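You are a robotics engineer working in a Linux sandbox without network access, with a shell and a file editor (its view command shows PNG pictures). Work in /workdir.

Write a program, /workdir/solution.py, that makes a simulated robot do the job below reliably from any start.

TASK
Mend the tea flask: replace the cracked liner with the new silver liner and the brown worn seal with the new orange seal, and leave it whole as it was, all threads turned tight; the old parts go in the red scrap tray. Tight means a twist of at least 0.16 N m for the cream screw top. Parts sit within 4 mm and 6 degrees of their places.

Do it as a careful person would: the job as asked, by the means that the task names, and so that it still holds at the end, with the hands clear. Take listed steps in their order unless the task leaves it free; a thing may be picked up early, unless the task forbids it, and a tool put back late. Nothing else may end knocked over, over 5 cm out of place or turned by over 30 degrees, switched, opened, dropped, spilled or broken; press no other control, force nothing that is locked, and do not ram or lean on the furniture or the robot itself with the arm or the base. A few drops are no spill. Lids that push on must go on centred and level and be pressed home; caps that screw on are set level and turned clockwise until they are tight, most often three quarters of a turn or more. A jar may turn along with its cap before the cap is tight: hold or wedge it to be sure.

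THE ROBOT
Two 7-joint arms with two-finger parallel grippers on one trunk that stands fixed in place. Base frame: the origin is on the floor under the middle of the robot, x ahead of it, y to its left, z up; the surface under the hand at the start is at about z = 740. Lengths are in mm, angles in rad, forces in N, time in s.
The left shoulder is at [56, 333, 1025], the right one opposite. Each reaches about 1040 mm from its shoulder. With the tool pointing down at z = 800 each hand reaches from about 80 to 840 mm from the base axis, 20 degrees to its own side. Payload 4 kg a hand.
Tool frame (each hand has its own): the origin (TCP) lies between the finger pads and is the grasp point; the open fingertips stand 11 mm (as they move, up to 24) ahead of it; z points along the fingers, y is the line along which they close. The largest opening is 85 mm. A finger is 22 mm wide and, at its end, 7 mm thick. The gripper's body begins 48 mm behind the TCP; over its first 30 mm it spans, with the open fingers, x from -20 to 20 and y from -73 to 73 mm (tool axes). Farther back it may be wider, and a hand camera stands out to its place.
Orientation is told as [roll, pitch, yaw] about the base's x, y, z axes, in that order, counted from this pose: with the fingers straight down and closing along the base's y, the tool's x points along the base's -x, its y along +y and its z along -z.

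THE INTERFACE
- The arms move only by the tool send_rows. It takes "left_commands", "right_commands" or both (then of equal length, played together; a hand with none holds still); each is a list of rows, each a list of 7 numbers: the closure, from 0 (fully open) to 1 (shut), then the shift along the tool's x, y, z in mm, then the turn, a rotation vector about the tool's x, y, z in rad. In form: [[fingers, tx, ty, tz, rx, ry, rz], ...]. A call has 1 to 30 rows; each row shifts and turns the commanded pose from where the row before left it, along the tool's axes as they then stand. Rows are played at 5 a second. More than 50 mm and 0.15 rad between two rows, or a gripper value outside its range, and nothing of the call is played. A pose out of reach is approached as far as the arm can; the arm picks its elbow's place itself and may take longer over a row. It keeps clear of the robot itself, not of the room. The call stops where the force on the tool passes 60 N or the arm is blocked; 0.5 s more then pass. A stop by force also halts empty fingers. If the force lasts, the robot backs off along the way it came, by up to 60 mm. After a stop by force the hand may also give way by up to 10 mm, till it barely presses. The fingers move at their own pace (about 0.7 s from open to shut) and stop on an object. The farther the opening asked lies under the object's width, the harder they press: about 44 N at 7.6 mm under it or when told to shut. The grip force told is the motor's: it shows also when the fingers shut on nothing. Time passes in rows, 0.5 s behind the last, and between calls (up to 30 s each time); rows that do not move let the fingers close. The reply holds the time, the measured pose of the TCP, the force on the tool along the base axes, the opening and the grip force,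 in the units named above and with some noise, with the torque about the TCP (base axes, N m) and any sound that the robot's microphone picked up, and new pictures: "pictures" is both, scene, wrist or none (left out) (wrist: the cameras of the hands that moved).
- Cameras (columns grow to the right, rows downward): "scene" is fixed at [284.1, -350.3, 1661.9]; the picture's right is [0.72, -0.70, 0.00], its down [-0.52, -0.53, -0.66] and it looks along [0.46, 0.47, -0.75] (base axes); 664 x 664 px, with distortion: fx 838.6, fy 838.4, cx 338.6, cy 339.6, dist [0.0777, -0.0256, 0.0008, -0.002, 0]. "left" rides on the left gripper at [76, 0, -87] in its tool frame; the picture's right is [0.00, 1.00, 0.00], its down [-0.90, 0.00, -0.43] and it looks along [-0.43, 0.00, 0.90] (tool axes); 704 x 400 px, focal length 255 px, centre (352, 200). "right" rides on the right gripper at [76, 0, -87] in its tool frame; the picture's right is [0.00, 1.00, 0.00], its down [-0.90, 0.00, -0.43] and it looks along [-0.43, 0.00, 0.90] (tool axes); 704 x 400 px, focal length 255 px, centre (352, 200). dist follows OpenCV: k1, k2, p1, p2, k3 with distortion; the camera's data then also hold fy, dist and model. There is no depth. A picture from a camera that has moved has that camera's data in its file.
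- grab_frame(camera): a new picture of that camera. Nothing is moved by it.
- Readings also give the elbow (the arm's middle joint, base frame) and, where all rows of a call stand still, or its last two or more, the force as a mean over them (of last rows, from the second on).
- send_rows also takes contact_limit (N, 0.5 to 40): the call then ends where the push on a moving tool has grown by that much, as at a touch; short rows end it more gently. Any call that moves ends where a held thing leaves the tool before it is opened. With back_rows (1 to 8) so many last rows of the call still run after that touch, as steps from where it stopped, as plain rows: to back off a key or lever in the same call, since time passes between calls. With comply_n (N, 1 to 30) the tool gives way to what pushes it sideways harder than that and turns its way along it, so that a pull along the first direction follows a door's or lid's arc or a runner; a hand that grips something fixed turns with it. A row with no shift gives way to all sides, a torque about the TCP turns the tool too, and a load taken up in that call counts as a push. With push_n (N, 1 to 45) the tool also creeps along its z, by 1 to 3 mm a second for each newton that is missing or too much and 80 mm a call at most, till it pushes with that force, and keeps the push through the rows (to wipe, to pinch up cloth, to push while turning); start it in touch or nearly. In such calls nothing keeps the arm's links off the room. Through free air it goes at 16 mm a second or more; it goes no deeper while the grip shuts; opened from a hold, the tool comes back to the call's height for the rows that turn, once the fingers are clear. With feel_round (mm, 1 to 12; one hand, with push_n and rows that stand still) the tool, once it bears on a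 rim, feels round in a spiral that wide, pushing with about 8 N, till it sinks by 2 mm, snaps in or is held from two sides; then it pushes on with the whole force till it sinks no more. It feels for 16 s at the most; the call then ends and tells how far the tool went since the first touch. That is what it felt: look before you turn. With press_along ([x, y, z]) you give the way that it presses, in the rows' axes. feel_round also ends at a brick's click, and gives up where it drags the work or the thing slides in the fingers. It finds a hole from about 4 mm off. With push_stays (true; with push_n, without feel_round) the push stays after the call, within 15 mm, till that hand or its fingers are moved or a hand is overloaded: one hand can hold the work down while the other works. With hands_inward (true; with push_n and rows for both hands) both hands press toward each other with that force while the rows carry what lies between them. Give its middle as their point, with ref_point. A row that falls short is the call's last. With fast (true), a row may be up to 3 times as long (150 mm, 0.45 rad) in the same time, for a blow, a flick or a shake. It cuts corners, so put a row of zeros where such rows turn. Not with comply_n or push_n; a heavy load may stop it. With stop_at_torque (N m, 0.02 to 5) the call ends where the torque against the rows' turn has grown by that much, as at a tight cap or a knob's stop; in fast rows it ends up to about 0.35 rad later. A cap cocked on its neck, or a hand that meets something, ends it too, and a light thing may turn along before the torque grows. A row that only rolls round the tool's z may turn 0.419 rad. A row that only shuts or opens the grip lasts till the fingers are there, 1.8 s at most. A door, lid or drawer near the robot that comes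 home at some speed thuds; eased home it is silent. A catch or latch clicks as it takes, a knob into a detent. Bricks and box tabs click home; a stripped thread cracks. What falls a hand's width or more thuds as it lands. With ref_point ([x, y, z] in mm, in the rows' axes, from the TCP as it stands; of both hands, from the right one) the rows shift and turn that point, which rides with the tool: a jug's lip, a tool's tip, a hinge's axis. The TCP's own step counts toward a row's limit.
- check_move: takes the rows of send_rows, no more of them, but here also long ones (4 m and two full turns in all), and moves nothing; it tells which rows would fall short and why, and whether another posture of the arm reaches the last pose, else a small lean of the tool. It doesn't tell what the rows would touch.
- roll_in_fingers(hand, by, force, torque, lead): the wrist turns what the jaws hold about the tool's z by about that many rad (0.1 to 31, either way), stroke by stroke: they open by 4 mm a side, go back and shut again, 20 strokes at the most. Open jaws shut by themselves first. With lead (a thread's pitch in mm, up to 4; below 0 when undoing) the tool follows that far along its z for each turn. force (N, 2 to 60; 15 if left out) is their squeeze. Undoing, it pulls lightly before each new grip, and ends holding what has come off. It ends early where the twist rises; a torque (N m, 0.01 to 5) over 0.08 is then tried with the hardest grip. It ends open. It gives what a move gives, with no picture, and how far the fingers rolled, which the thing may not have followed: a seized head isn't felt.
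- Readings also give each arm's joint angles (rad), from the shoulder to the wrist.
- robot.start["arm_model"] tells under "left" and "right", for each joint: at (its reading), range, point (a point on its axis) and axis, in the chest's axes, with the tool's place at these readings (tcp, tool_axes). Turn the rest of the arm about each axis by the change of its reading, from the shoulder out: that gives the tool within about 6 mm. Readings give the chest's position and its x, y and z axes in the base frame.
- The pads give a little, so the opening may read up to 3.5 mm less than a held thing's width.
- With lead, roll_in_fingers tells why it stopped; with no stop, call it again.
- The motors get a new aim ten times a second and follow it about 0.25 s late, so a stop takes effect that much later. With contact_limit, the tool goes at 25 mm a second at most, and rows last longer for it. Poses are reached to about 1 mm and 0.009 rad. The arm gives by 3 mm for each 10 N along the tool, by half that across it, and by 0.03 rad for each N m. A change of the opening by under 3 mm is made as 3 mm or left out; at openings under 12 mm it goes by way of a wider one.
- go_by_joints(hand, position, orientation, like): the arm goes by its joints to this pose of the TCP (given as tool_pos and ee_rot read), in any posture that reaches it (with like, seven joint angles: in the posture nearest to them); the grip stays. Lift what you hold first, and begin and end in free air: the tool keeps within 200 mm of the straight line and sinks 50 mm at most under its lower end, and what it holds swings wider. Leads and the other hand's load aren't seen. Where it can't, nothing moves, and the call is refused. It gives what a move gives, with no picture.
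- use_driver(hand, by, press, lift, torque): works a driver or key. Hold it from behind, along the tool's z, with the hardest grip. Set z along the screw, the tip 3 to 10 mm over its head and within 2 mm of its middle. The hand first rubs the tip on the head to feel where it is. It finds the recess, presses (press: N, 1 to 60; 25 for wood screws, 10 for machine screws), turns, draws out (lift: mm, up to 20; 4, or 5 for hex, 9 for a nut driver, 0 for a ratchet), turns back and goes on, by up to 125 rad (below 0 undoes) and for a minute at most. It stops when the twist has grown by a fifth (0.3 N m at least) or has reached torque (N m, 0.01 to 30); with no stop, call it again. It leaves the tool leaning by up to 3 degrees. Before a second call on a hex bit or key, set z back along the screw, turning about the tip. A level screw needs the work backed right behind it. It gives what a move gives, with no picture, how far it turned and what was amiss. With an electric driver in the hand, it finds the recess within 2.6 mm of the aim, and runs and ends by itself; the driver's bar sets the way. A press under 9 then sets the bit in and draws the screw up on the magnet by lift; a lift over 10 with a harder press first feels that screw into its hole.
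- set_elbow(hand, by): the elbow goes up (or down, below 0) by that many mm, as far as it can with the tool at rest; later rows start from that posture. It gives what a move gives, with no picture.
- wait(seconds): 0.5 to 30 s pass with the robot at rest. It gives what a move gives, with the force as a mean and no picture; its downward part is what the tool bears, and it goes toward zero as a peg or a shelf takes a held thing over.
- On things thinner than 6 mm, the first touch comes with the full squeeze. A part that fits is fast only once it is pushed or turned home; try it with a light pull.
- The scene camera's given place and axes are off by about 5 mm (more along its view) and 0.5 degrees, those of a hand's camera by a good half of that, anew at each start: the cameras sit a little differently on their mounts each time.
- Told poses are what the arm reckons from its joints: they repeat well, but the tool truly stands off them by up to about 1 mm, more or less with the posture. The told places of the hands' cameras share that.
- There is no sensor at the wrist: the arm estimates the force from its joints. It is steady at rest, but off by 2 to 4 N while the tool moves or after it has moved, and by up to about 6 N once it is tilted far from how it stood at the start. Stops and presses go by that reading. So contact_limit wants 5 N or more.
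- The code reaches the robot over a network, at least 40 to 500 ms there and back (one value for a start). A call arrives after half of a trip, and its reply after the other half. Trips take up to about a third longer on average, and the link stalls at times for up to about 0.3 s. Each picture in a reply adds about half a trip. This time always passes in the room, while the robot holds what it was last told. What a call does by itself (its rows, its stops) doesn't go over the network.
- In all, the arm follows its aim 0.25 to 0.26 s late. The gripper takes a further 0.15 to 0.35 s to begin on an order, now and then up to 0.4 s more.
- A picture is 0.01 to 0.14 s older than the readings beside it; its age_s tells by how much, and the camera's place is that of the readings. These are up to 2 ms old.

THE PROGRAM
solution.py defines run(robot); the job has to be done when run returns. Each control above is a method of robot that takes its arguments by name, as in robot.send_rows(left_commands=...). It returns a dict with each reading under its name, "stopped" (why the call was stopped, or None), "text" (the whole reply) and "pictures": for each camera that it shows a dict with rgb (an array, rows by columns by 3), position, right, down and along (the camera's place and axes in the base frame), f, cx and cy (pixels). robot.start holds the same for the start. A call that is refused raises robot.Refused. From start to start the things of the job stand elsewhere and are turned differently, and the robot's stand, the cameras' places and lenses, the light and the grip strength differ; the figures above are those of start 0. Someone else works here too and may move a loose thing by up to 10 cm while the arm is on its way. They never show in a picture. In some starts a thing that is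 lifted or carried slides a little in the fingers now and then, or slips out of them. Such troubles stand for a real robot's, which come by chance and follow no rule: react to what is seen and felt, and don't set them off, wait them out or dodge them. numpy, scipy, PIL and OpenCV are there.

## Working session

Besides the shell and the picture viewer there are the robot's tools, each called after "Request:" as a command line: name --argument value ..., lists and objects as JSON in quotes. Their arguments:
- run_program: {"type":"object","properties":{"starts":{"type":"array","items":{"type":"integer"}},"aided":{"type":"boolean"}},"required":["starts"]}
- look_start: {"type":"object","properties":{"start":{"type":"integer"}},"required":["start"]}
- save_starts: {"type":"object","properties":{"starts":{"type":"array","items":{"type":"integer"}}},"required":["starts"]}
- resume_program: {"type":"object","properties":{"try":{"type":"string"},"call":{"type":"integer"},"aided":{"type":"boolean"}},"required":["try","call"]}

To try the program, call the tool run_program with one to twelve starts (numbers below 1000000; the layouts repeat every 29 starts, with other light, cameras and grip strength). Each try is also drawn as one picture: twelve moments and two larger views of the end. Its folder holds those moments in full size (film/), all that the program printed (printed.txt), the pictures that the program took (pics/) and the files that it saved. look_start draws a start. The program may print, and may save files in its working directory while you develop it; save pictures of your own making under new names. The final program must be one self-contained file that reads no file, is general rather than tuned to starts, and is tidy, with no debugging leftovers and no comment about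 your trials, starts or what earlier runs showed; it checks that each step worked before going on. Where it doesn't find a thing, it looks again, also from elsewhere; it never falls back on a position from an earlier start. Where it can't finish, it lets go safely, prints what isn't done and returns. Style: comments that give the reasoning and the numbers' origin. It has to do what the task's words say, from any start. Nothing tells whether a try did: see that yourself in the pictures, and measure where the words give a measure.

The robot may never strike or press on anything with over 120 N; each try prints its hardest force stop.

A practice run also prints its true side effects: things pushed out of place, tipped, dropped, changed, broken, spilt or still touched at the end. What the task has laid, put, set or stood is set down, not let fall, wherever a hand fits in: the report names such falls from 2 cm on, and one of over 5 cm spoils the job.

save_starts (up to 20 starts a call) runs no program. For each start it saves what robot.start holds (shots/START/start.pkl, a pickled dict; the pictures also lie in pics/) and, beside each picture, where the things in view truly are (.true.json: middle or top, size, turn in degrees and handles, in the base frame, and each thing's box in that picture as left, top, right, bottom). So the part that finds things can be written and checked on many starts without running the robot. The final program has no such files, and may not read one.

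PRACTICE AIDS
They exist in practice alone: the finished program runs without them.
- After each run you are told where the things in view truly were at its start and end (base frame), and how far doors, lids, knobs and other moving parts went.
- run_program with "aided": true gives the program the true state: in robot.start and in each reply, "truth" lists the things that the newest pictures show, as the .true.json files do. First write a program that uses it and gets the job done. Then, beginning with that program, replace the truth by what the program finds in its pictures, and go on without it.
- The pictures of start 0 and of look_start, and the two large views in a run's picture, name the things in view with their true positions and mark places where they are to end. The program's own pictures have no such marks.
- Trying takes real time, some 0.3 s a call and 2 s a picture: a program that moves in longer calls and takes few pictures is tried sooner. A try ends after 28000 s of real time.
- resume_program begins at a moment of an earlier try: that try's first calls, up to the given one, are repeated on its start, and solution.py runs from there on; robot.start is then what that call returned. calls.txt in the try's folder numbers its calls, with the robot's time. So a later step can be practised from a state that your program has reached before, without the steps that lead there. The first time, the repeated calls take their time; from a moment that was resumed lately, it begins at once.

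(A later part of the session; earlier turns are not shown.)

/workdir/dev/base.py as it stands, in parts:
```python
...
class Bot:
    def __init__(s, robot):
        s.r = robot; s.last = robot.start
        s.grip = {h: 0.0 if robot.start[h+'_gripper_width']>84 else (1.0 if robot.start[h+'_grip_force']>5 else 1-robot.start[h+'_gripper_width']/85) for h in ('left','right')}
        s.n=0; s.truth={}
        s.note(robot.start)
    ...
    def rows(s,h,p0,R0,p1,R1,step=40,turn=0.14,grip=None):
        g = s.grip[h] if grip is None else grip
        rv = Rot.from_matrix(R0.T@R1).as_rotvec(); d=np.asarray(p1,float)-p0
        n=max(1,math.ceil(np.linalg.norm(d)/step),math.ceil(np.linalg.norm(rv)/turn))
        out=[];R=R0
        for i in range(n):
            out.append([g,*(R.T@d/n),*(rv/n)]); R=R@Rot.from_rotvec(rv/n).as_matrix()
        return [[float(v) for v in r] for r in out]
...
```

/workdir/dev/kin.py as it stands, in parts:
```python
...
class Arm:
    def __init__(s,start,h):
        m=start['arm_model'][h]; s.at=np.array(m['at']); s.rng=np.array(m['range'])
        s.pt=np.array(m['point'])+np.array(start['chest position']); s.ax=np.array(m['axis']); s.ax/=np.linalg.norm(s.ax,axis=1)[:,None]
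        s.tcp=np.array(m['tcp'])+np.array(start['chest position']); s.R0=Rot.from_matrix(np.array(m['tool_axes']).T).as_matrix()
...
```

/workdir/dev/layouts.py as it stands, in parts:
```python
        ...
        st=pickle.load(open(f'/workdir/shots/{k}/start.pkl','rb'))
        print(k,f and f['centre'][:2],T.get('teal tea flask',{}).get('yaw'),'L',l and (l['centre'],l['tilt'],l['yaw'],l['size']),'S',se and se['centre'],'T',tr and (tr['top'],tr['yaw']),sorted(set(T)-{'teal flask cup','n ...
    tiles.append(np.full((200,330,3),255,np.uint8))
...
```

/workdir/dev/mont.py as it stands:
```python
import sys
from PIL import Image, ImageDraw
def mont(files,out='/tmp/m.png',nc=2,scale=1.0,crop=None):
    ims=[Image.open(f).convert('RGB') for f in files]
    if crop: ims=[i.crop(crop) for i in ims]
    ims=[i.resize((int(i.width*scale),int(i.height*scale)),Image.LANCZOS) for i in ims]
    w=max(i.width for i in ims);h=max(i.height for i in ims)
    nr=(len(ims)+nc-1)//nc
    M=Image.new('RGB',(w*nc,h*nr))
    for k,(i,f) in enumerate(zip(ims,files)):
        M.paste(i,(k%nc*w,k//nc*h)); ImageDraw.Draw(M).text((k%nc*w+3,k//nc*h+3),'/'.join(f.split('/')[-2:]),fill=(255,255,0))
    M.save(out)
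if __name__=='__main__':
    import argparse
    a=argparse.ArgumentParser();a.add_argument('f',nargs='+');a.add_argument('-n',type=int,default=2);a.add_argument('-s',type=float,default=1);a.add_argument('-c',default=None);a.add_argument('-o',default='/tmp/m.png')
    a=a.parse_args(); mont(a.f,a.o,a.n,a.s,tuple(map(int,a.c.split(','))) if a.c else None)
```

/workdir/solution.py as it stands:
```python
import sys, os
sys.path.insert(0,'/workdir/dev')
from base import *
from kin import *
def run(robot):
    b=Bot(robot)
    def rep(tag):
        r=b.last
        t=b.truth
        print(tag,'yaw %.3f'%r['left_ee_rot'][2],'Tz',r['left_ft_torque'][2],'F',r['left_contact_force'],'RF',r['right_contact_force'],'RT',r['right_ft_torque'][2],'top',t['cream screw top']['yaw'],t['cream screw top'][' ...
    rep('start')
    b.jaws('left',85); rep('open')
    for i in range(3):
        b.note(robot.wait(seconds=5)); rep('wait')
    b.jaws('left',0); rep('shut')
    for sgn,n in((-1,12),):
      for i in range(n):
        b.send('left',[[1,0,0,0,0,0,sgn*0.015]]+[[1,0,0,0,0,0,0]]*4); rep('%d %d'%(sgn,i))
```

```bash
cd /workdir; mkdir -p src; cat > src/s1_head.py <<'EOF'
"""Mend the tea flask: new liner and seal in, old ones into the scrap tray.

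Lengths are in mm, angles in rad, forces in N, all in the base frame unless said otherwise.
"""
import math
from dataclasses import dataclass, replace

import cv2
import numpy as np
from scipy.optimize import least_squares
from scipy.spatial.transform import Rotation

UP = np.array([0.0, 0.0, 1.0])
DOWN = np.diag([-1.0, 1.0, -1.0])    # tool axes at roll = pitch = yaw = 0
TABLE = 740.0                        # given with the task
BOARD = TABLE + 9.0                  # the grey board that the job is laid out on
TRAY_FLOOR, TRAY_RIM = 4.0, 30.0     # over the tray's underside


def norm(v):
    return float(np.linalg.norm(v))


def heading(angle):
    return np.array([math.cos(angle), math.sin(angle), 0.0])


def bearing(v):
    return math.atan2(v[1], v[0])


def wrap(angle):
    return (angle + math.pi) % math.tau - math.pi


def tool_axes(yaw, tilt=0.0):
    """Tool axes as columns. The jaws stay level; a positive tilt raises the camera's side."""
    return Rotation.from_euler("xyz", [0.0, tilt, yaw]).as_matrix() @ DOWN
EOF
cat > src/s2_vision.py <<'EOF'


# ---------------------------------------------------------------- shapes

class Shape:
    """A turned thing: outlines as (radius, height) corners from the foot up, and bore rims."""

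    def __init__(self, outlines, bores=()):
        self.outlines = [np.array(o, float) for o in outlines]
        self.bores = [tuple(b) for b in bores]
        self.height = max(o[-1, 1] for o in self.outlines)
        self.radius = max(o[:, 0].max() for o in self.outlines)

    def plus(self, other, at):
        """This shape with another one on the same axis, its foot at the given height."""
        return Shape(self.outlines + [o + (0, at) for o in other.outlines],
                     self.bores + [(r, h + at) for r, h in other.bores])

    def radius_at(self, h):
        return np.max([np.interp(h, o[:, 1], o[:, 0], left=0, right=0) for o in self.outlines], axis=0)

    def edges(self, foot, axis, eye, spacing=4.0, above=-1.0):
        """Points and tangents of the creases and silhouettes that are seen from eye."""
        level = (eye - foot) @ axis
        out = eye - foot - level * axis + 1e-6
        away = norm(out)
        frame = np.array([out / away, np.cross(axis, out / away), axis])
        points, tangents = [], []
        for r, h in [tuple(c) for o in self.outlines for c in o] + self.bores:
            a = np.linspace(0, math.tau, max(12, int(math.tau * r / spacing)), endpoint=False)
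            points.append(np.c_[r * np.cos(a), r * np.sin(a), np.full_like(a, h)])
            tangents.append(np.c_[-np.sin(a), np.cos(a), np.zeros_like(a)])
        for outline in self.outlines:
            for (r0, h0), (r1, h1) in zip(outline, outline[1:]):
                if h1 - h0 < 2 * spacing:
                    continue
                # The sight lines touch a cone where they touch its section at the eye's level.
                touch = (r0 + (r1 - r0) * (level - h0) / (h1 - h0)) / away
                if abs(touch) >= 1:
                    continue
                t = np.linspace(0, 1, int((h1 - h0) / spacing) + 2)[1:-1, None]
                for side in (-1, 1):
                    c, s = touch, side * math.sqrt(1 - touch * touch)
                    p0, p1 = np.array([r0 * c, r0 * s, h0]), np.array([r1 * c, r1 * s, h1])
                    points.append(p0 + t * (p1 - p0))
                    tangents.append(np.tile((p1 - p0) / norm(p1 - p0), (len(t), 1)))
        points, tangents = np.vstack(points), np.vstack(tangents)
        rays = np.array([away, 0.0, level]) - points
        rays /= np.linalg.norm(rays, axis=1, keepdims=True)
        march = points[:, None] + rays[:, None] * np.geomspace(1.5, 200, 18)[:, None]
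        hidden = np.hypot(march[..., 0], march[..., 1]) < self.radius_at(march[..., 2]) - 0.4
        seen = ~hidden.any(axis=1) & (points[:, 2] > above)
        return foot + points[seen] @ frame, tangents[seen] @ frame


# The parts as measured in calibrated pictures, and the heights of their feet in the flask.
BODY = Shape([[(47, 0), (47, 125)]], [(41.5, 125)])
LINER = Shape([[(38, 10), (38, 109), (21, 130), (21, 160)]], [(15.5, 160)])
COLLAR = Shape([[(45, 0), (27.5, 16), (27.5, 28)]], [(22.5, 28)])
SEAL = Shape([[(25.5, 0), (25.5, 14)]], [(15, 14)])
TOP = Shape([[(50.5, 0), (50.5, 19), (33, 39), (33, 64)], [(25, 64), (25, 85)], [(19, 85), (19, 99)]])
CUP = Shape([[(29, 0), (29, 46)]])
LINER_SEAT, COLLAR_SEAT, SEAL_SEAT, TOP_SEAT, CUP_SEAT = 6.0, 125.0, 156.0, 112.0, 175.0


# ---------------------------------------------------------------- pictures

class View:
    """A hand camera's picture, with the edge field that shapes are matched against."""

    def __init__(self, picture, tcp, axes, opening, mount):
        self.rgb = picture["rgb"]
        self.f, self.centre = picture["f"], np.array([picture["cx"], picture["cy"]]) - 0.5
        self.told_eye = np.array(picture["position"], float)
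        self.told_axes = np.array([picture["right"], picture["down"], picture["along"]], float)
        self.remount(mount)
        self.open = self.beside_gripper(tcp, axes, opening)
        # The square root evens out the contrast of dark and bright parts.
        image = cv2.GaussianBlur(np.sqrt(self.rgb.astype(np.float32)), (0, 0), 0.7)
        gx = cv2.Scharr(image, cv2.CV_32F, 1, 0, scale=1 / 32)
        gy = cv2.Scharr(image, cv2.CV_32F, 0, 1, scale=1 / 32)
        self.tensor = np.dstack([(gx * gx).sum(2), (gx * gy).sum(2), (gy * gy).sum(2)])
        xx, xy, yy = np.moveaxis(self.tensor, 2, 0)
        # Most of a picture is plain, so the median gradient is the grain.
        self.grain = 4 * float(np.median((xx + yy)[self.open])) + 1e-3
        # Edge direction as a doubled angle, of length 1 on any clear edge and 0 on plain ground.
        field = np.dstack([xx - yy, 2 * xy]) / (xx + yy + 3 * self.grain)[..., None]
        self.field = cv2.GaussianBlur(field, (0, 0), 0.8)

    def remount(self, mount):
        """Correct the told camera pose by a shift and a turn in the camera's own axes."""
        self.eye = self.told_eye + mount[:3] @ self.told_axes
        self.axes = Rotation.from_rotvec(mount[3:]).as_matrix() @ self.told_axes

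    def project(self, points):
        q = (points - self.eye) @ self.axes.T
        return self.centre + self.f * q[..., :2] / np.maximum(q[..., 2:], 1.0)

    def ground(self, pixels, z):
        rays = np.c_[(np.atleast_2d(pixels) - self.centre) / self.f, np.ones(len(np.atleast_2d(pixels)))] @ self.axes
        return self.eye + rays * ((z - self.eye[2]) / np.minimum(rays[:, 2], -1e-3))[:, None]

    def beside_gripper(self, tcp, axes, opening):
        """Mask of the pixels that the hand's own fingers and palm leave free."""
        half, tip = opening / 2, finger_length(opening)
        blocks = [[(x, y, z) for x in (-22, 22) for y in (-45, 45) for z in (-47, -70)]]
        for s in (-1, 1):
            blocks.append([(x, s * y, z) for x in (-12, 12)
                           for y, z in ((half - 1, tip + 1), (half + 9, tip + 1), (half - 1, tip - 40), (half + 19, tip - 40))])
            blocks.append([(x, s * y, z) for x in (-20, 20)
                           for y, z in ((half, tip - 40), (half + 19, tip - 38), (half + 36, -52), (min(half, 10), -60))])
        mask = np.ones(self.rgb.shape[:2], np.uint8)
        for block in blocks:
            corners = self.project(tcp + np.array(block) @ axes.T)
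            cv2.fillConvexPoly(mask, cv2.convexHull(corners.round().astype(np.int32)), 0)
        return cv2.erode(mask, np.ones((5, 5), np.uint8), borderValue=0) > 0

    def lookup(self, pixels):
        """Nearest pixel indices, and which of them show the room."""
        column = np.clip(pixels[..., 0].round(), 0, self.open.shape[1] - 1).astype(int)
        row = np.clip(pixels[..., 1].round(), 0, self.open.shape[0] - 1).astype(int)
        return row, column, self.open[row, column]

    def normals(self, points, tangents):
        along = self.project(points + 0.5 * tangents) - self.project(points - 0.5 * tangents)
        along /= np.linalg.norm(along, axis=-1, keepdims=True) + 1e-9
        return np.stack([-along[..., 1], along[..., 0]], axis=-1)

    def agreement(self, points, tangents, shifts=np.zeros((1, 3))):
        """For each shift: how well the picture's edges run along the model's (1 at best), and
        the share of the model that is in view."""
        n = self.normals(points, tangents)
        doubled = np.c_[n[:, 0] ** 2 - n[:, 1] ** 2, 2 * n[:, 0] * n[:, 1]]
        row, column, seen = self.lookup(self.project(points + shifts[:, None]))
        match = ((self.field[row, column] * doubled).sum(2) * seen).sum(1)
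        return match / np.maximum(seen.sum(1), 1), seen.mean(1)

    def snap(self, points, tangents, reach):
        """Search along each model edge's normal for the real edge, to a fraction of a pixel."""
        pixels, n = self.project(points), self.normals(points, tangents)
        steps = np.arange(-math.ceil(reach) - 1, math.ceil(reach) + 1.01, 0.5)
        line = (pixels[:, None] + n[:, None] * steps[:, None]).astype(np.float32)
        xx, xy, yy = np.moveaxis(cv2.remap(self.tensor, line[..., 0], line[..., 1], cv2.INTER_CUBIC), 2, 0)
        across = xx * n[:, :1] ** 2 + 2 * xy * n[:, :1] * n[:, 1:] + yy * n[:, 1:] ** 2
        before, here, after = across[:, :-2], across[:, 1:-1], across[:, 2:]
        peak = (here >= before) & (here > after) & (here > 0.75 * (xx + yy)[:, 1:-1])
        worth = peak * here / (np.abs(here) + 3 * self.grain) * np.exp(-0.5 * (steps[1:-1] / reach) ** 2)
        best = np.arange(len(points)), worth.argmax(1)
        bend = np.minimum(before[best] - 2 * here[best] + after[best], -1e-9)
        offset = steps[1:-1][best[1]] + np.clip(0.25 * (before[best] - after[best]) / bend, -0.5, 0.5)
        weight = worth[best] * (worth[best] > 0.15) * self.lookup(pixels)[2]
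        return pixels + n * offset[:, None], n, weight


def finger_length(opening):
    """How far the fingertips stand ahead of the TCP: they swing forward as the jaws shut."""
    return float(np.interp(opening, [14, 41, 51, 58, 66, 85], [24, 22.6, 21, 19.5, 17.5, 11]))


def fit(views, shape, pose_of, start, spread, above=-1.0, reaches=(4, 3, 2, 1.5, 1.2)):
    """Fit pose_of(parameters) = (foot, axis) to the edges in the views.

    spread says how far each parameter may be expected from its start value."""
    start, spread = np.array(start, float), np.array(spread, float)
    x = start.copy()
    for reach in reaches:
        foot, axis = pose_of(x)
        matches = []
        for view in views:
            points, tangents = shape.edges(foot, axis, view.eye, 2.0, above)
            matches.append((view, points - foot, *view.snap(points, tangents, reach)))

        def misfit(y):
            foot_y, axis_y = pose_of(y)
            turn = np.cross(axis, axis_y)
            errors = [((view.project(foot_y + p + np.cross(turn, p)) - found) * n).sum(1)
                      for view, p, found, n, _ in matches]
            return np.concatenate(errors)

        weight = np.concatenate([m[4] for m in matches])
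        for _ in range(3):
            e = misfit(x)
            jacobian = np.array([(misfit(x + d) - e) / 0.01 for d in np.diag(0.01 * spread)]).T
            w = weight / (1 + (e / (0.4 * reach)) ** 2)
            step = np.linalg.solve(jacobian.T @ (jacobian * w[:, None]) + np.eye(len(x)),
                                   -jacobian.T @ (w * e) - (x - start) / spread)
            x = x + step * spread
    return x
EOF
cat > dev/build.py <<'EOF'
import sys,glob
parts=sorted(glob.glob('/workdir/src/s*.py'))
s=''.join(open(p).read() for p in parts)
open('/workdir/dev/sol.py','w').write(s)
if len(sys.argv)>1:
    for extra in sys.argv[1:]:
        if extra!='final': s+='\n\n'+open(extra).read()
    open('/workdir/solution.py','w').write(s)
EOF
cat > dev/ov.py <<'EOF'
import sys,pickle,glob
sys.path.insert(0,'/workdir/dev')
from sol import *
np.set_printoptions(precision=2,suppress=True,linewidth=170)
def rot(rpy): return Rotation.from_euler('xyz', rpy).as_matrix() @ DOWN
def load(f,mount=np.zeros(6),hand='left'):
    d=pickle.load(open(f,'rb')); r=d['read']
    v=View(d['pic'],np.array(r[hand+'_tool_pos']),rot(r[hand+'_ee_rot']),r[hand+'_gripper_width'],mount)
    v.truth={t['name']:t for t in (d['truth'] or [])}; v.name=f; v.read=r
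    return v
def crop(v,centre,rad,S=None,pts=None,size=420,gain=None,mask=True):
    c=v.project(np.array(centre,float)); d=(np.array(centre)-v.eye)@v.axes[2]; R=max(20,rad*v.f/d)
    S=size/(2*R)
    M=np.array([[S,0,size/2-S*c[0]],[0,S,size/2-S*c[1]]])
    im=cv2.warpAffine(v.rgb,M,(size,size),flags=cv2.INTER_CUBIC)
    im=np.clip((im/255.)**0.7*(gain or 1.15)*255,0,255).astype(np.uint8)
    if mask:
        m=cv2.warpAffine(v.open.astype(np.uint8),M,(size,size),flags=cv2.INTER_NEAREST); e=cv2.morphologyEx(m,cv2.MORPH_GRADIENT,np.ones((2,2)))>0; im[e]=(0,90,255)
    if pts is not None:
        for p in v.project(pts)@M[:,:2].T+M[:,2]: cv2.circle(im,(int(p[0]*16),int(p[1]*16)),14,(255,0,0),-1,cv2.LINE_AA,4)
    return im
def sheet(ims,nc=4,out='/tmp/m.png'):
    h=max(i.shape[0] for i in ims);w=max(i.shape[1] for i in ims)
    M=np.zeros((h*((len(ims)+nc-1)//nc),w*nc,3),np.uint8)
    for k,i in enumerate(ims): M[k//nc*h:k//nc*h+i.shape[0],k%nc*w:k%nc*w+i.shape[1]]=i
    cv2.imwrite(out,M[...,::-1])
def label(im,t):
    im=np.ascontiguousarray(im)
    for i,l in enumerate(t.split('\n')): cv2.putText(im,l,(3,14+15*i),0,0.45,(255,255,0),1,cv2.LINE_AA)
    return im
EOF
python3 dev/build.py; python3 - <<'EOF'
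import sys; sys.path.insert(0,'/workdir/dev')
from ov import *
print(pickle.load(open('runs/020_start0/c0.pkl','rb'))['pic']['along'])
for f in sorted(glob.glob('runs/*/*.pkl')):
    d=pickle.load(open(f,'rb')); r=d['read']; e=np.array(d['pic']['position'])
    if np.linalg.norm(e-r['left_tool_pos'])<130: print(f[5:8]+f[15:-4],np.round(r['left_tool_pos']).astype(int),'%.1f'%r['left_ee_rot'][2],int(r['left_gripper_width']),end=' | ')
EOF
```

```text
[ 0.03  0.43 -0.9 ]Traceback (most recent call last):
  File "<stdin>", line 6, in <module>
KeyError: 'left_tool_pos'
```

```bash
cd /workdir; python3 - <<'EOF'
import sys; sys.path.insert(0,'/workdir/dev')
from ov import *
print(list(pickle.load(open('runs/020_start0/c0.pkl','rb'))['pic']['along']))
for f in sorted(glob.glob('runs/*/*.pkl')):
    d=pickle.load(open(f,'rb')); r=d['read']; e=np.array(d['pic']['position'])
    if 'left_tool_pos' in r and np.linalg.norm(e-r['left_tool_pos'])<130: print(f[5:8]+f[15:-4],*np.round(r['left_tool_pos']).astype(int),'%.1f'%r['left_ee_rot'][2],int(r['left_gripper_width']),end=' | ')
EOF
```

```text
[np.float64(0.031), np.float64(0.4307), np.float64(-0.902)]
004/a_card 726 410 1062 -0.0 85 | 004/a_liner 634 442 949 -0.0 85 | 004/a_seal 682 514 985 0.0 85 | 004/a_side 557 260 930 0.0 85 | 004/a_side2 578 260 980 -0.0 85 | 004/a_side3 545 442 950 0.0 85 | 004/a_top 668 260 1101 0.0 85 | 004/a_top2 668 259 1008 0.0 85 | 005/j0 420 130 1000 0.5 0 | 005/j10 420 130 1000 0.5 10 | 005/j20 420 130 1000 0.5 20 | 005/j40 420 130 1000 0.5 40 | 005/j60 420 130 1000 0.5 60 | 005/j70 420 130 1000 0.5 70 | 005/j85 420 130 1000 0.5 84 | 006/grip_neck 668 260 928 0.6 69 | 006/placed 420 81 1030 0.6 85 | 007/c3 420 80 953 -2.7 58 | 008/cup_down 370 420 850 0.8 85 | 008/cup_up 420 80 1010 0.0 58 | 008/stop_side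 421 151 1005 1.6 85 | 008/stop_top 421 81 1010 0.0 85 | 009/c0 420 81 963 0.0 38 | 009/c1 420 81 966 0.0 38 | 010/c1 419 80 965 -3.0 38 | 011/c0 420 80 921 -0.8 66 | 011/c1 420 80 925 -0.5 66 | 012/c1 420 81 937 -0.5 66 | 013/d1 419 81 1000 0.0 84 | 013/d2 450 81 959 0.0 84 | 013/d3 420 111 975 -1.6 84 | 014/c3 420 81 937 0.0 48 | 015/c0 421 81 917 0.0 51 | 015/c2 421 81 935 0.0 48 | 015/c3 421 81 945 0.0 47 | 015/c4 421 81 946 0.0 47 | 015/c5 421 81 946 0.0 46 | 016/c0 623 492 959 0.9 72 | 016/c1 632 499 932 0.9 48 | 016/c2 643 503 905 0.9 48 | 016/c3 643 503 905 0.9 44 | 016/c4 643 503 905 0.9 42 | 016/c5 643 503 905 0.9 38 | 016/c6 643 503 905 0.9 34 | 016/c7 643 503 905 0.9 27 | 016/c8 652 506 884 0.8 69 | 016/c9 663 518 853 0.8 23 | 016/d0 663 518 853 0.8 0 | 016/d1 667 522 845 0.8 0 | 017/c0 703 546 800 2.4 69 | 017/c1 703 546 772 2.4 48 | 017/c2 703 546 778 2.4 48 | 017/c3 703 546 779 2.4 44 | 017/c4 703 546 779 2.4 42 | 017/c5 703 546 778 2.4 37 | 017/c6 703 546 779 2.4 34 | 017/c7 703 546 779 2.4 28 | 017/c8 703 546 772 2.4 70 | 017/c9 691 533 780 2.4 23 | 017/d0 691 533 780 2.4 14 | 017/d1 691 533 800 2.4 14 | 018/c0 402 82 927 1.5 24 | 018/c1 401 82 942 1.5 14 | 018/c2 420 80 960 1.5 77 | 018/c5 419 80 980 1.5 54 | 018/c6 410 540 840 2.2 70 | 018/c7 420 80 980 1.5 70 | 018/c9 420 81 1035 1.5 42 | 019/c0 640 131 1002 1.5 70 | 019/c1 636 443 1000 2.4 70 | 019/c10 402 81 951 1.5 13 | 019/c11 401 82 980 1.5 22 | 019/c13 400 301 979 2.2 85 | 019/c2 636 442 903 2.4 70 | 019/c3 635 443 1040 2.4 42 | 019/c4 421 81 1041 1.5 42 | 019/c6 419 80 980 1.5 70 | 019/c7 419 80 981 1.5 75 | 019/c8 694 530 902 2.6 24 | 019/c9 694 530 863 2.6 13 | 020/c0 640 130 1000 1.5 69 | 020/c1 637 442 1000 2.4 69 | 020/c10 402 82 947 1.5 13 | 020/c11 402 82 981 1.5 22 | 020/c13 400 302 981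 2.2 84 | 020/c2 637 442 904 2.4 69 | 020/c3 637 442 1041 2.4 42 | 020/c4 420 80 1040 1.5 42 | 020/c6 420 80 980 1.5 69 | 020/c7 420 80 980 1.5 75 | 020/c8 693 530 901 2.6 24 | 020/c9 693 531 862 2.6 13 | 021/c10 401 82 944 1.5 0 | 021/c11 402 82 980 1.5 22 | 021/c13 420 81 1000 1.0 65 | 021/c14 421 82 930 1.0 65 | 021/c7 420 80 980 1.5 75 | 022/c10 401 82 945 1.5 13 | 022/c11 402 82 980 1.5 22 | 022/c13 420 80 1000 2.4 65 | 022/c14 420 81 931 2.4 65 | 023/c0 422 80 921 3.0 80 | 
```

```bash
cd /workdir; cat > dev/cal0.py <<'EOF'
import sys; sys.path.insert(0,'/workdir/dev')
from ov import *
import sol
def F(n): r,f=n.split('/'); return f'/workdir/runs/{r}_start0/{f}.pkl'
def models(m):
    S1=m.BODY.plus(m.LINER,6); S2=S1.plus(m.COLLAR,125); S3=S2.plus(m.SEAL,156); S4=m.BODY.plus(m.TOP,112); S5=S4.plus(m.CUP,175)
    return [('004/a_top',S5,(668,260,749)),('004/a_top2',S5,(668,260,749)),('004/a_side',S5,(668,260,749)),('006/placed',S5,(420,80,740)),
     ('008/stop_side',S4,(420,80,740)),('008/stop_top',S4,(420,80,740)),('013/d1',S3,(420,80,740)),('013/d3',S3,(420,80,740)),
     ('018/c2',S2,(420,80,740)),('021/c7',S2,(420,80,740)),('018/c7',S1,(420,80,740)),('020/c6',S1,(420,80,740)),
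     ('020/c0',m.BODY,(420,80,740)),('020/c0',m.LINER,(640,131,749)),('020/c1',m.LINER,(636,442,749)),('020/c2',m.LINER,(636,442,749)),
     ('018/c6',m.COLLAR,(410,540,740)),('020/c8',m.SEAL,(703,546,749)),('020/c13',m.TOP,(400,301,740)),('008/cup_down',m.CUP,(370,419,740))]
L=[(load(F(n)),s,np.array(p,float)) for n,s,p in models(sol)]
mount=np.zeros(6); sp=np.array([3,3,3,.005,.005,.005])
for reach in (8,6,4,3,2,1.5):
    M=[]
    for v,s,p in L:
        v.remount(mount); P,T=s.edges(p,UP,v.eye,2.0); M.append((v,P,*v.snap(P,T,reach)))
    def res(x):
        out=[]
        for v,P,f,n,w in M:
            v.remount(x); out.append(((v.project(P)-f)*n).sum(1)*np.sqrt(w))
        return np.concatenate(out+[x/sp])
    mount=least_squares(res,mount,loss='cauchy',f_scale=0.4*reach,x_scale=sp).x
    print(reach,mount[:3],np.degrees(mount[3:]))
np.save('/workdir/dev/mount0.npy',mount)
ims=[]
for v,s,p in L:
    v.remount(mount); x=fit([v],s,lambda x:(p+[x[0],x[1],0],UP),[0,0],[3,3]); q=p+[*x,0]
    P,T=s.edges(q,UP,v.eye,6.0)
    print(v.name[14:],x,v.agreement(P,T))
    ims.append(label(crop(v,q+UP*s.height*0.65,max(s.radius*1.35,s.height*0.42),pts=P,size=480),v.name[14:]))
sheet(ims[:12]); sheet(ims[12:],out='/tmp/m2.png')
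EOF
time python3 dev/cal0.py
```

```text
8 [0.31 0.3  0.74] [-0.17  0.2  -0.  ]
6 [0.48 0.09 1.28] [-0.14  0.27  0.09]
4 [ 0.42 -0.24  1.59] [-0.05  0.25  0.2 ]
3 [ 0.28 -0.45  1.76] [0.01 0.21 0.26]
2 [ 0.13 -0.57  2.03] [0.05 0.17 0.3 ]
1.5 [ 0.03 -0.59  2.22] [0.05 0.14 0.32]
004_start0/a_top.pkl [-0.7  -0.03] (array([0.71]), array([1.]))
004_start0/a_top2.pkl [-0.59  0.37] (array([0.67]), array([1.]))
004_start0/a_side.pkl [ 1.37 -0.86] (array([0.74]), array([0.95]))
006_start0/placed.pkl [-1.48  0.4 ] (array([0.54]), array([1.]))
008_start0/stop_side.pkl [-1.78  1.01] (array([0.52]), array([1.]))
008_start0/stop_top.pkl [-1.37  0.35] (array([0.44]), array([1.]))
013_start0/d1.pkl [-0.98  0.03] (array([0.72]), array([1.]))
013_start0/d3.pkl [-1.1   0.71] (array([0.64]), array([0.78]))
018_start0/c2.pkl [-0.12  0.44] (array([0.69]), array([1.]))
021_start0/c7.pkl [-0.5   0.42] (array([0.67]), array([1.]))
018_start0/c7.pkl [0.13 0.19] (array([0.68]), array([1.]))
020_start0/c6.pkl [-0.01  0.96] (array([0.65]), array([1.]))
020_start0/c0.pkl [-1.23  0.59] (array([0.78]), array([1.]))
020_start0/c0.pkl [0.22 0.38] (array([0.6]), array([1.]))
020_start0/c1.pkl [0.04 0.31] (array([0.54]), array([1.]))
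020_start0/c2.pkl [-0.26  0.83] (array([0.54]), array([1.]))
018_start0/c6.pkl [0.26 0.52] (array([0.78]), array([1.]))
020_start0/c8.pkl [0.01 0.93] (array([0.96]), array([1.]))
020_start0/c13.pkl [ 0.66 -0.54] (array([0.61]), array([1.]))
008_start0/cup_down.pkl [-0.18  0.57] (array([0.75]), array([1.]))
real	0m2.538s
user	0m3.326s
sys	0m0.247s
```

View /tmp/m.png

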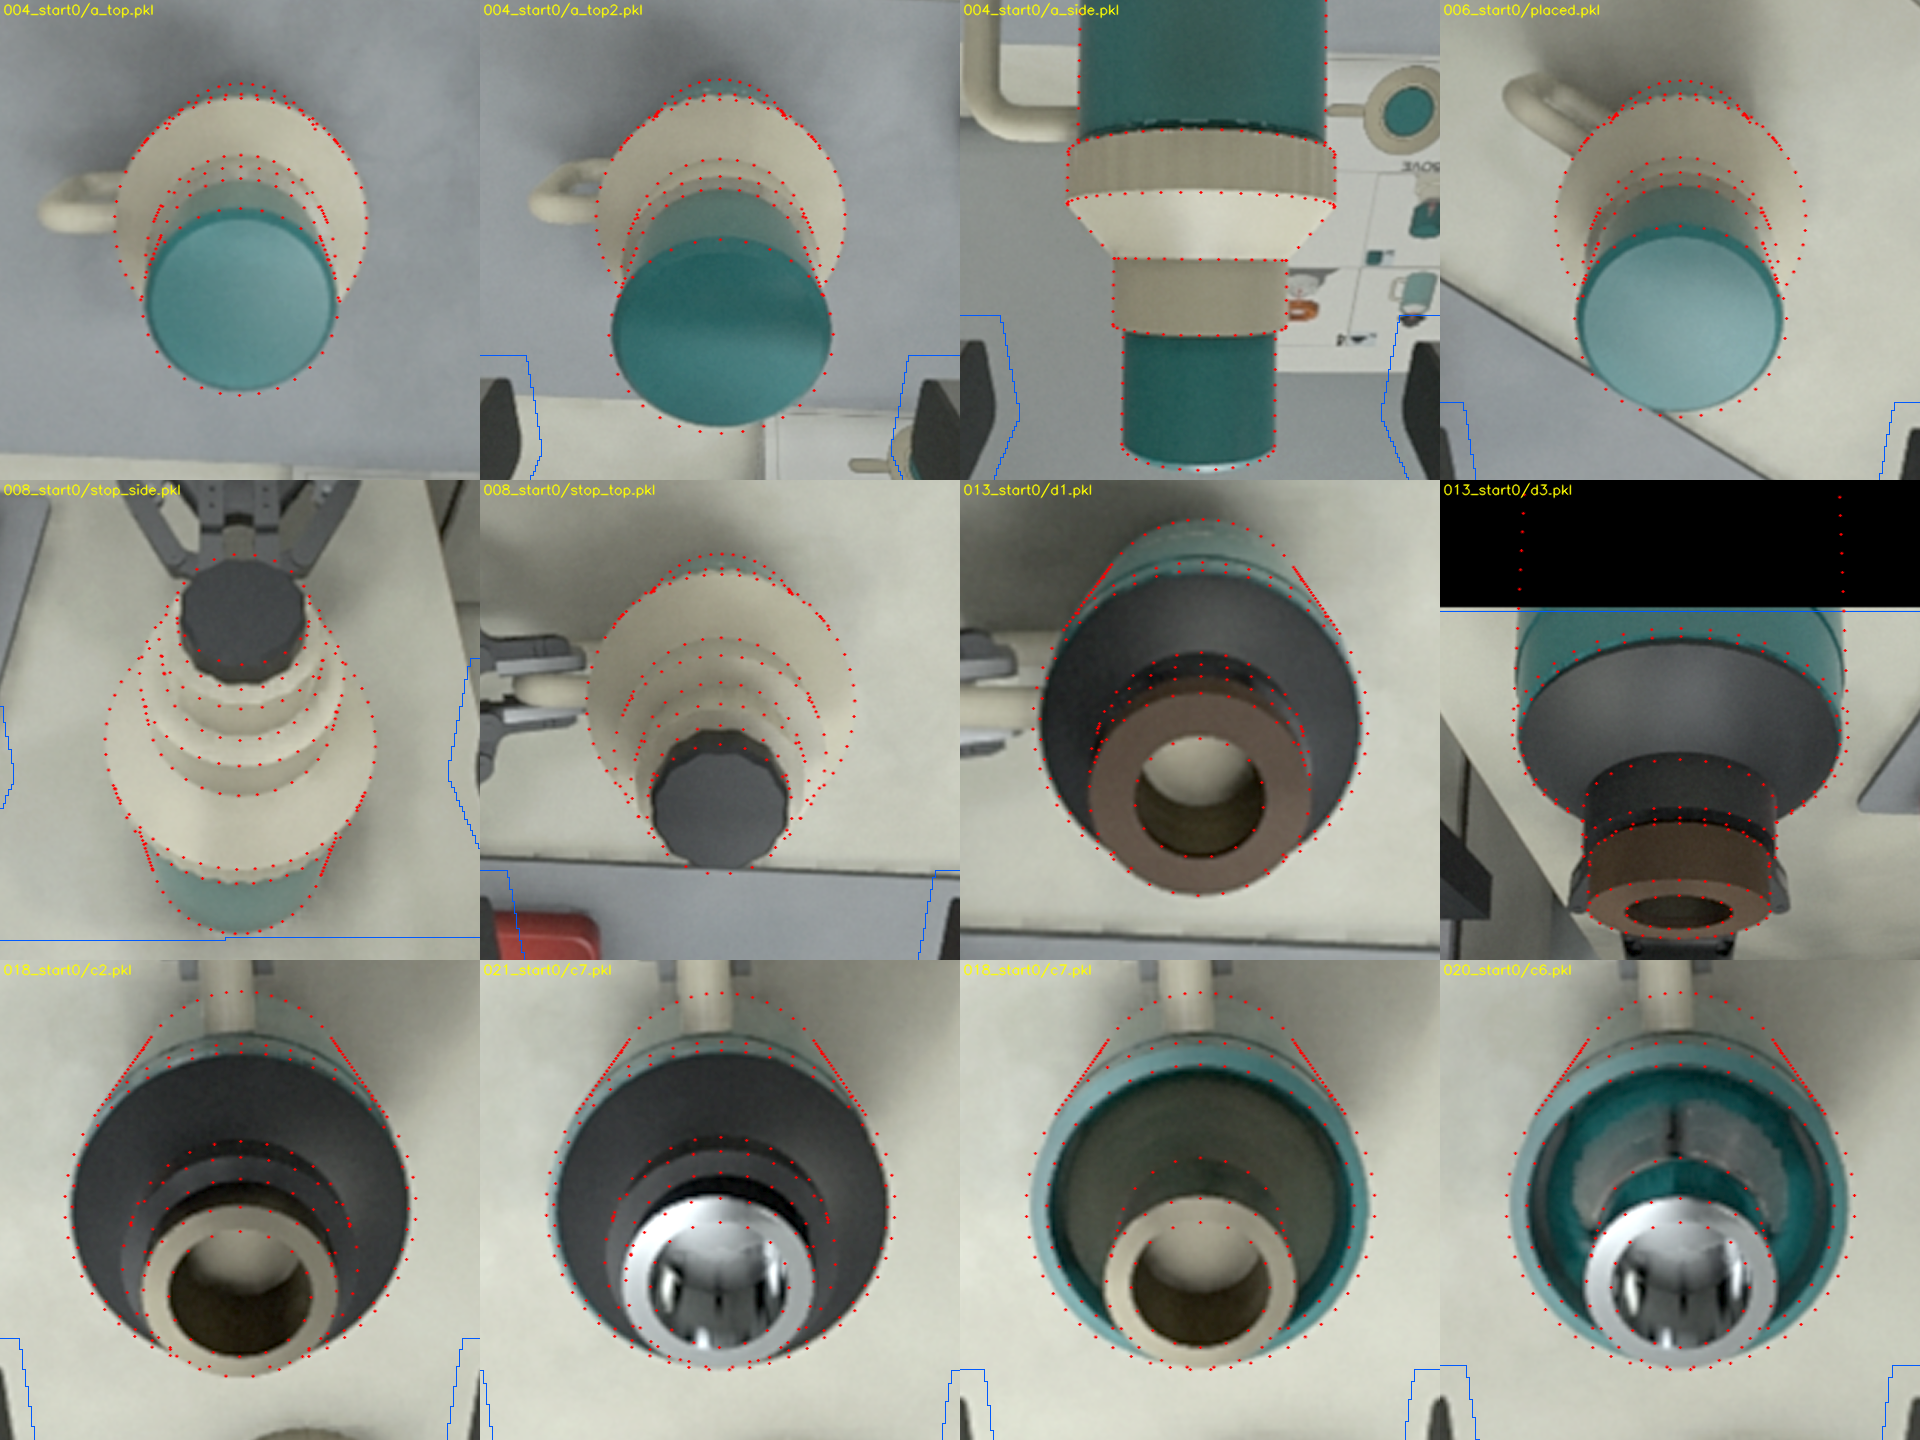

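```bash
cd /workdir; cat > dev/cal1.py <<'EOF'
import sys; sys.path.insert(0,'/workdir/dev')
from ov import *
import sol,types
def F(n): r,f=n.split('/'); return f'/workdir/runs/{r}_start0/{f}.pkl'
P0=dict(b_r=47,b_h1=106,b_r2=45.5,b_in=41.5,l_r=38,l_h0=10,l_h1=109,l_h2=130,l_n=21,l_in=15.5,c_r=45,c_h0=0.5,c_h1=16,c_n=27.5,c_in=22.5,s_r=25.5,s_in=15,
 t_r=50,t_h1=19,t_h2=39,t_n=33,t_h3=64,t_s=23.5,t_h4=85,st_r=18.5,st_h0=88,st_h=99,u_r=29,u_h1=43,u_r2=27)
K=list(P0)
def mk(v):
    p=types.SimpleNamespace(**dict(zip(K,v))); m=types.SimpleNamespace()
    m.BODY=Shape([[(p.b_r,0),(p.b_r,p.b_h1)],[(p.b_r2,p.b_h1),(p.b_r2,125)]],[(p.b_in,125)])
    m.LINER=Shape([[(p.l_r,p.l_h0),(p.l_r,p.l_h1),(p.l_n,p.l_h2),(p.l_n,160)]],[(p.l_in,160)])
    m.COLLAR=Shape([[(p.c_r,p.c_h0),(p.c_n,p.c_h1),(p.c_n,28)]],[(p.c_in,28)])
    m.SEAL=Shape([[(p.s_r,0),(p.s_r,14)]],[(p.s_in,14)])
    m.TOP=Shape([[(p.t_r,0),(p.t_r,p.t_h1),(p.t_n,p.t_h2),(p.t_n,p.t_h3)],[(p.t_s,p.t_h3),(p.t_s,p.t_h4)],[(p.st_r,p.st_h0),(p.st_r,p.st_h)]])
    m.CUP=Shape([[(p.u_r,0),(p.u_r,p.u_h1),(p.u_r2,46)]])
    S1=m.BODY.plus(m.LINER,6); S2=S1.plus(m.COLLAR,125); S3=S2.plus(m.SEAL,156); S4=m.BODY.plus(m.TOP,112); S5=S4.plus(m.CUP,175)
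    return [('004/a_top',S5,(668,260,749)),('004/a_top2',S5,(668,260,749)),('004/a_side',S5,(668,260,749)),('004/a_side2',S5,(668,260,749)),('006/placed',S5,(420,80,740)),
     ('008/stop_side',S4,(420,80,740)),('008/stop_top',S4,(420,80,740)),('013/d1',S3,(420,80,740)),('013/d3',S3,(420,80,740)),
     ('018/c2',S2,(420,80,740)),('021/c7',S2,(420,80,740)),('018/c7',S1,(420,80,740)),('020/c6',S1,(420,80,740)),
     ('020/c0',m.BODY,(420,80,740)),('020/c0',m.LINER,(640,131,749)),('020/c1',m.LINER,(636,442,749)),('020/c2',m.LINER,(636,442,749)),('020/c6',m.LINER,(640,131,749)),('004/a_side3',m.LINER,(636,442,749)),
     ('018/c6',m.COLLAR,(410,540,740)),('020/c8',m.SEAL,(703,546,749)),('017/c0',m.SEAL,(703,546,749)),('020/c13',m.TOP,(400,301,740)),('020/c2',m.TOP,(400,301,740)),('008/cup_down',m.CUP,(370,419,740))]
v0=np.array([P0[k] for k in K],float); v=v0.copy()
V=[load(F(n)) for n,_,_ in mk(v)]; N=len(V)
mount=np.load('/workdir/dev/mount0.npy'); sp=np.array([3,3,3,.005,.005,.005]); off=np.zeros((N,2))
for reach in (3,2,2,1.5,1.5,1.2):
    L=mk(v); rows=[];rhs=[];W=[]
    Ld=[mk(v+0.01*d) for d in np.eye(len(K))]
    for i,(vw,(n,s,p)) in enumerate(zip(V,L)):
        vw.remount(mount); q=np.array(p,float)+[*off[i],0]; P,T=s.edges(q,UP,vw.eye,2.0); f,nn,w=vw.snap(P,T,reach)
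        e=lambda P:((vw.project(P)-f)*nn).sum(1); e0=e(P); J=np.zeros((len(P),len(K)+6+2*N))
        r=np.hypot(*(P-q)[:,:2].T); h=P[:,2]-q[2]; rad=np.c_[(P-q)[:,:2]/r[:,None],np.zeros(len(P))]
        C=np.array([c for o in s.outlines for c in o]+s.bores)
        d=np.hypot(r[:,None]-C[:,0],h[:,None]-C[:,1]); on=d.min(1)<0.01; idx=d.argmin(1)
        for k in range(len(K)):
            s2=Ld[k][i][1]; C2=np.array([c for o in s2.outlines for c in o]+s2.bores); dC=(C2-C)[idx]
            dr=np.where(on,dC[:,0],s2.radius_at(h)-s.radius_at(h)); dh=np.where(on,dC[:,1],0)
            J[:,k]=(e(P+rad*dr[:,None]+UP*dh[:,None])-e0)/0.01*2
        for k in range(2): J[:,len(K)+6+2*i+k]=(e(P+0.01*np.eye(3)[k])-e0)/0.01*0.2
        for k in range(6):
            vw.remount(mount+0.01*sp*np.eye(6)[k]); J[:,len(K)+k]=(e(P)-e0)/0.01
        vw.remount(mount); rows.append(J);rhs.append(e0);W.append(w/(1+(e0/(0.4*reach))**2))
    J=np.vstack(rows);e0=np.concatenate(rhs);w=np.concatenate(W)
    cur=np.r_[(v-v0)/2,mount/sp,off.ravel()/0.2]
    st=np.linalg.solve(J.T@(J*w[:,None])+np.eye(J.shape[1]),-J.T@(w*e0)-cur)
    v+=st[:len(K)]*2; mount=mount+st[len(K):len(K)+6]*sp; off+=st[len(K)+6:].reshape(N,2)*0.2
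    print(reach,np.sqrt((w*e0**2).sum()/w.sum()),mount[:3],np.degrees(mount[3:]))
print({k:round(float(x),1) for k,x in zip(K,v)}); print(off.T)
np.save('/workdir/dev/mount0.npy',mount)
ims=[]
for vw,(n,s,p),o in zip(V,mk(v),off):
    vw.remount(mount); q=np.array(p,float)+[*o,0]; P,T=s.edges(q,UP,vw.eye,6.0)
    ims.append(label(crop(vw,q+UP*s.height*0.6,max(s.radius*1.35,s.height*0.55),pts=P,size=400),n+' %.2f'%vw.agreement(P,T)[0][0]))
sheet(ims[13:])
EOF
time python3 dev/cal1.py
```

```text
3 0.8274273921915204 [ 0.05 -0.6   2.7 ] [0.01 0.12 0.28]
2 0.5161055162432288 [ 0.03 -0.55  2.9 ] [-0.02  0.11  0.26]
2 0.4762721381718142 [ 0.04 -0.49  2.97] [-0.04  0.12  0.24]
1.5 0.39582486426374275 [ 0.03 -0.46  3.01] [-0.05  0.12  0.24]
1.5 0.3891732333973238 [ 0.03 -0.43  3.04] [-0.05  0.12  0.24]
1.2 0.3396219490844623 [ 0.01 -0.42  3.06] [-0.05  0.11  0.25]
{'b_r': 46.8, 'b_h1': 107.1, 'b_r2': 45.4, 'b_in': 40.9, 'l_r': 37.6, 'l_h0': 12.8, 'l_h1': 109.4, 'l_h2': 130.5, 'l_n': 21.1, 'l_in': 15.6, 'c_r': 44.6, 'c_h0': 1.5, 'c_h1': 14.7, 'c_n': 27.5, 'c_in': 22.0, 's_r': 25.4, 's_in': 15.1, 't_r': 50.5, 't_h1': 18.1, 't_h2': 38.5, 't_n': 33.1, 't_h3': 63.4, 't_s': 24.0, 't_h4': 85.0, 'st_r': 18.3, 'st_h0': 85.5, 'st_h': 97.1, 'u_r': 28.8, 'u_h1': 43.2, 'u_r2': 26.2}
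[[-0.45 -0.47  0.31  0.16 -1.08 -1.46 -0.82 -0.95 -0.92 -0.14 -0.51  0.13  0.02 -0.19  0.08  0.1  -0.1   0.19 -0.06  0.39  0.04  0.03  0.43  0.14  0.01]
 [ 0.2   0.45 -0.62 -0.47  0.3   0.21  0.37  0.14  0.19  0.19  0.34  0.    0.45  0.61  0.04  0.02  0.31 -0.33 -0.52  0.08  0.47  0.33 -0.61  0.43  0.41]]
real	0m2.399s
user	0m3.033s
sys	0m0.209s
```

View /tmp/m.png

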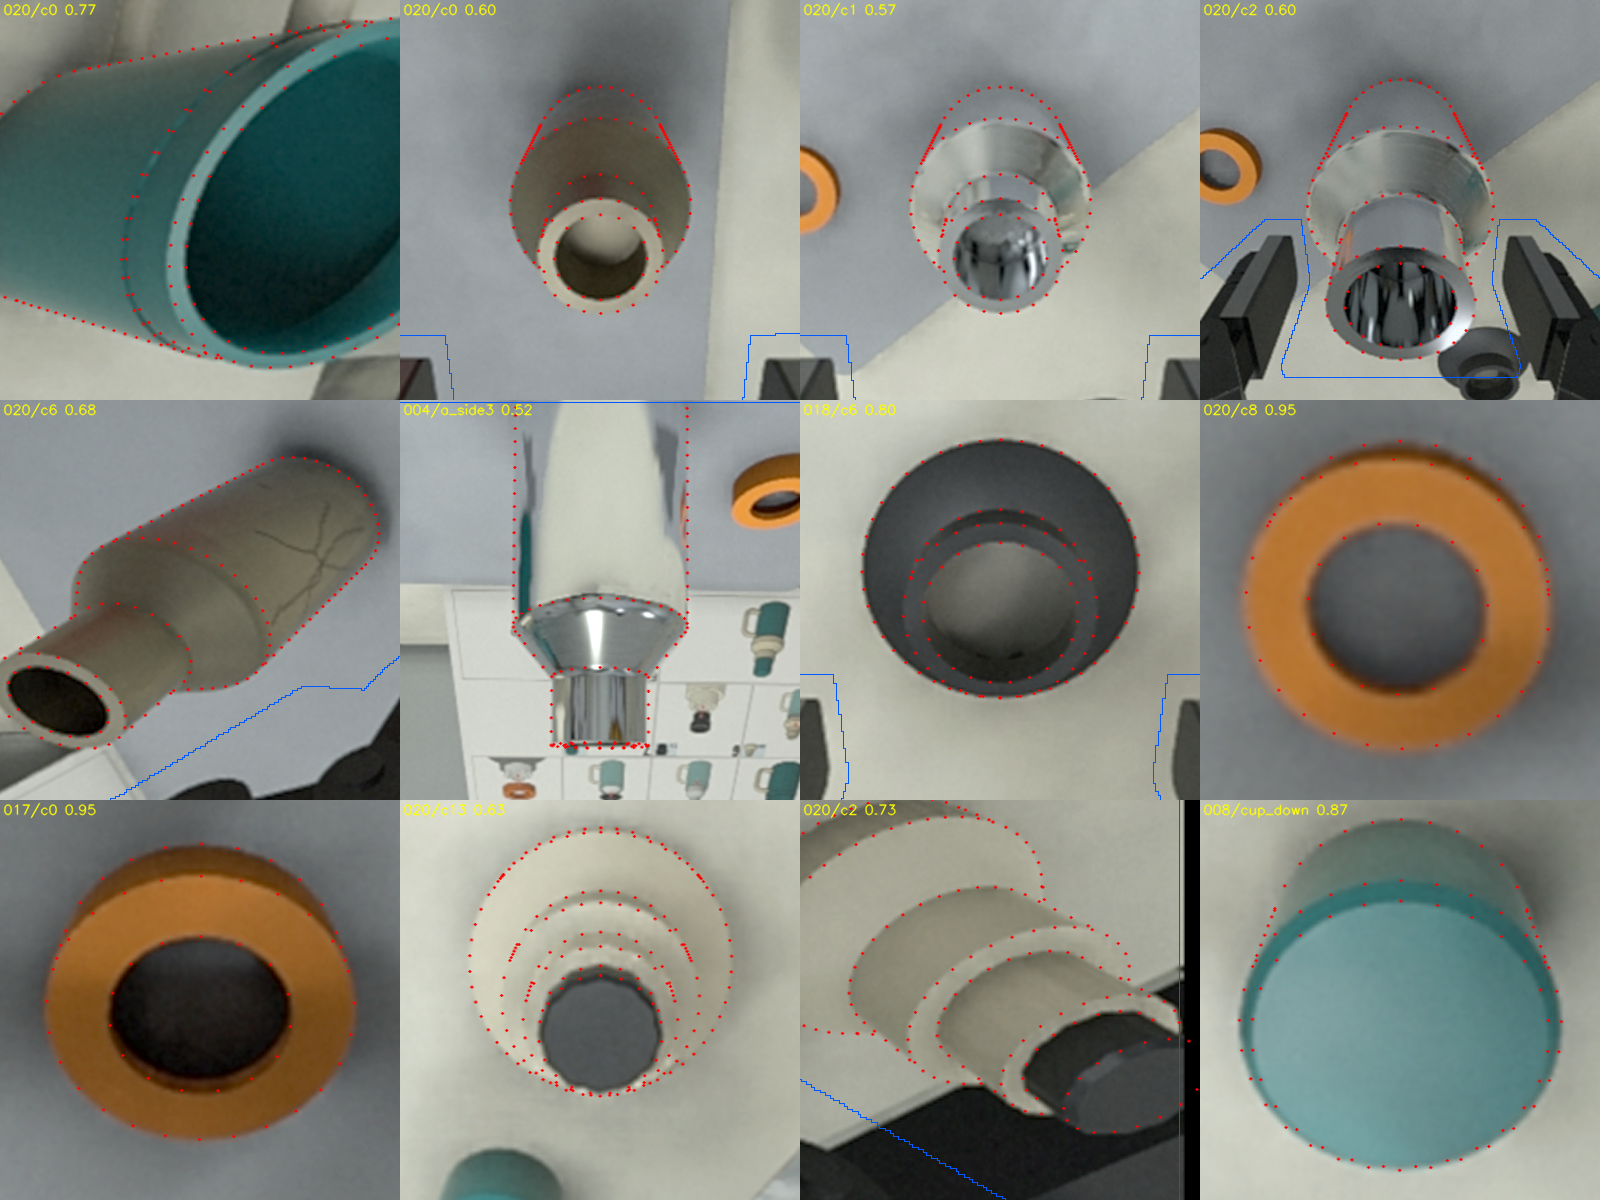

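```bash
cd /workdir; python3 - <<'EOF'
import re
s=open('src/s2_vision.py').read()
a=s.index('BODY = Shape'); b=s.index('LINER_SEAT,')
s=s[:a]+'''BODY = Shape([[(47, 0), (47, 107)], [(45.4, 107), (45.4, 125)]], [(41, 125)])
LINER = Shape([[(37.8, 13), (37.8, 109.5), (21, 130.5), (21, 160)]], [(15.6, 160)])
COLLAR = Shape([[(44.8, 1.5), (27.5, 14.7), (27.5, 28)]], [(22, 28)])
SEAL = Shape([[(25.4, 0), (25.4, 14)]], [(15.1, 14)])
TOP = Shape([[(50.5, 0), (50.5, 18), (33, 38.5), (33, 63.4)], [(24, 63.4), (24, 85)], [(18.3, 85.5), (18.3, 97)]])
CUP = Shape([[(29, 0), (29, 43.2), (26.2, 46)]])
'''+s[b:]
open('src/s2_vision.py','w').write(s)
EOF
python3 dev/mont.py $(for k in 1 3 4 11 14 21 23 9; do echo shots/$k/pics/000_right.png; done) -n 2 -s 0.7 -o /tmp/m2.png; python3 dev/mont.py $(for k in 1 3 4 11 14 21 23 9; do echo shots/$k/pics/000_scene.png; done) -n 4 -s 0.65
```

```text
(no output)
```

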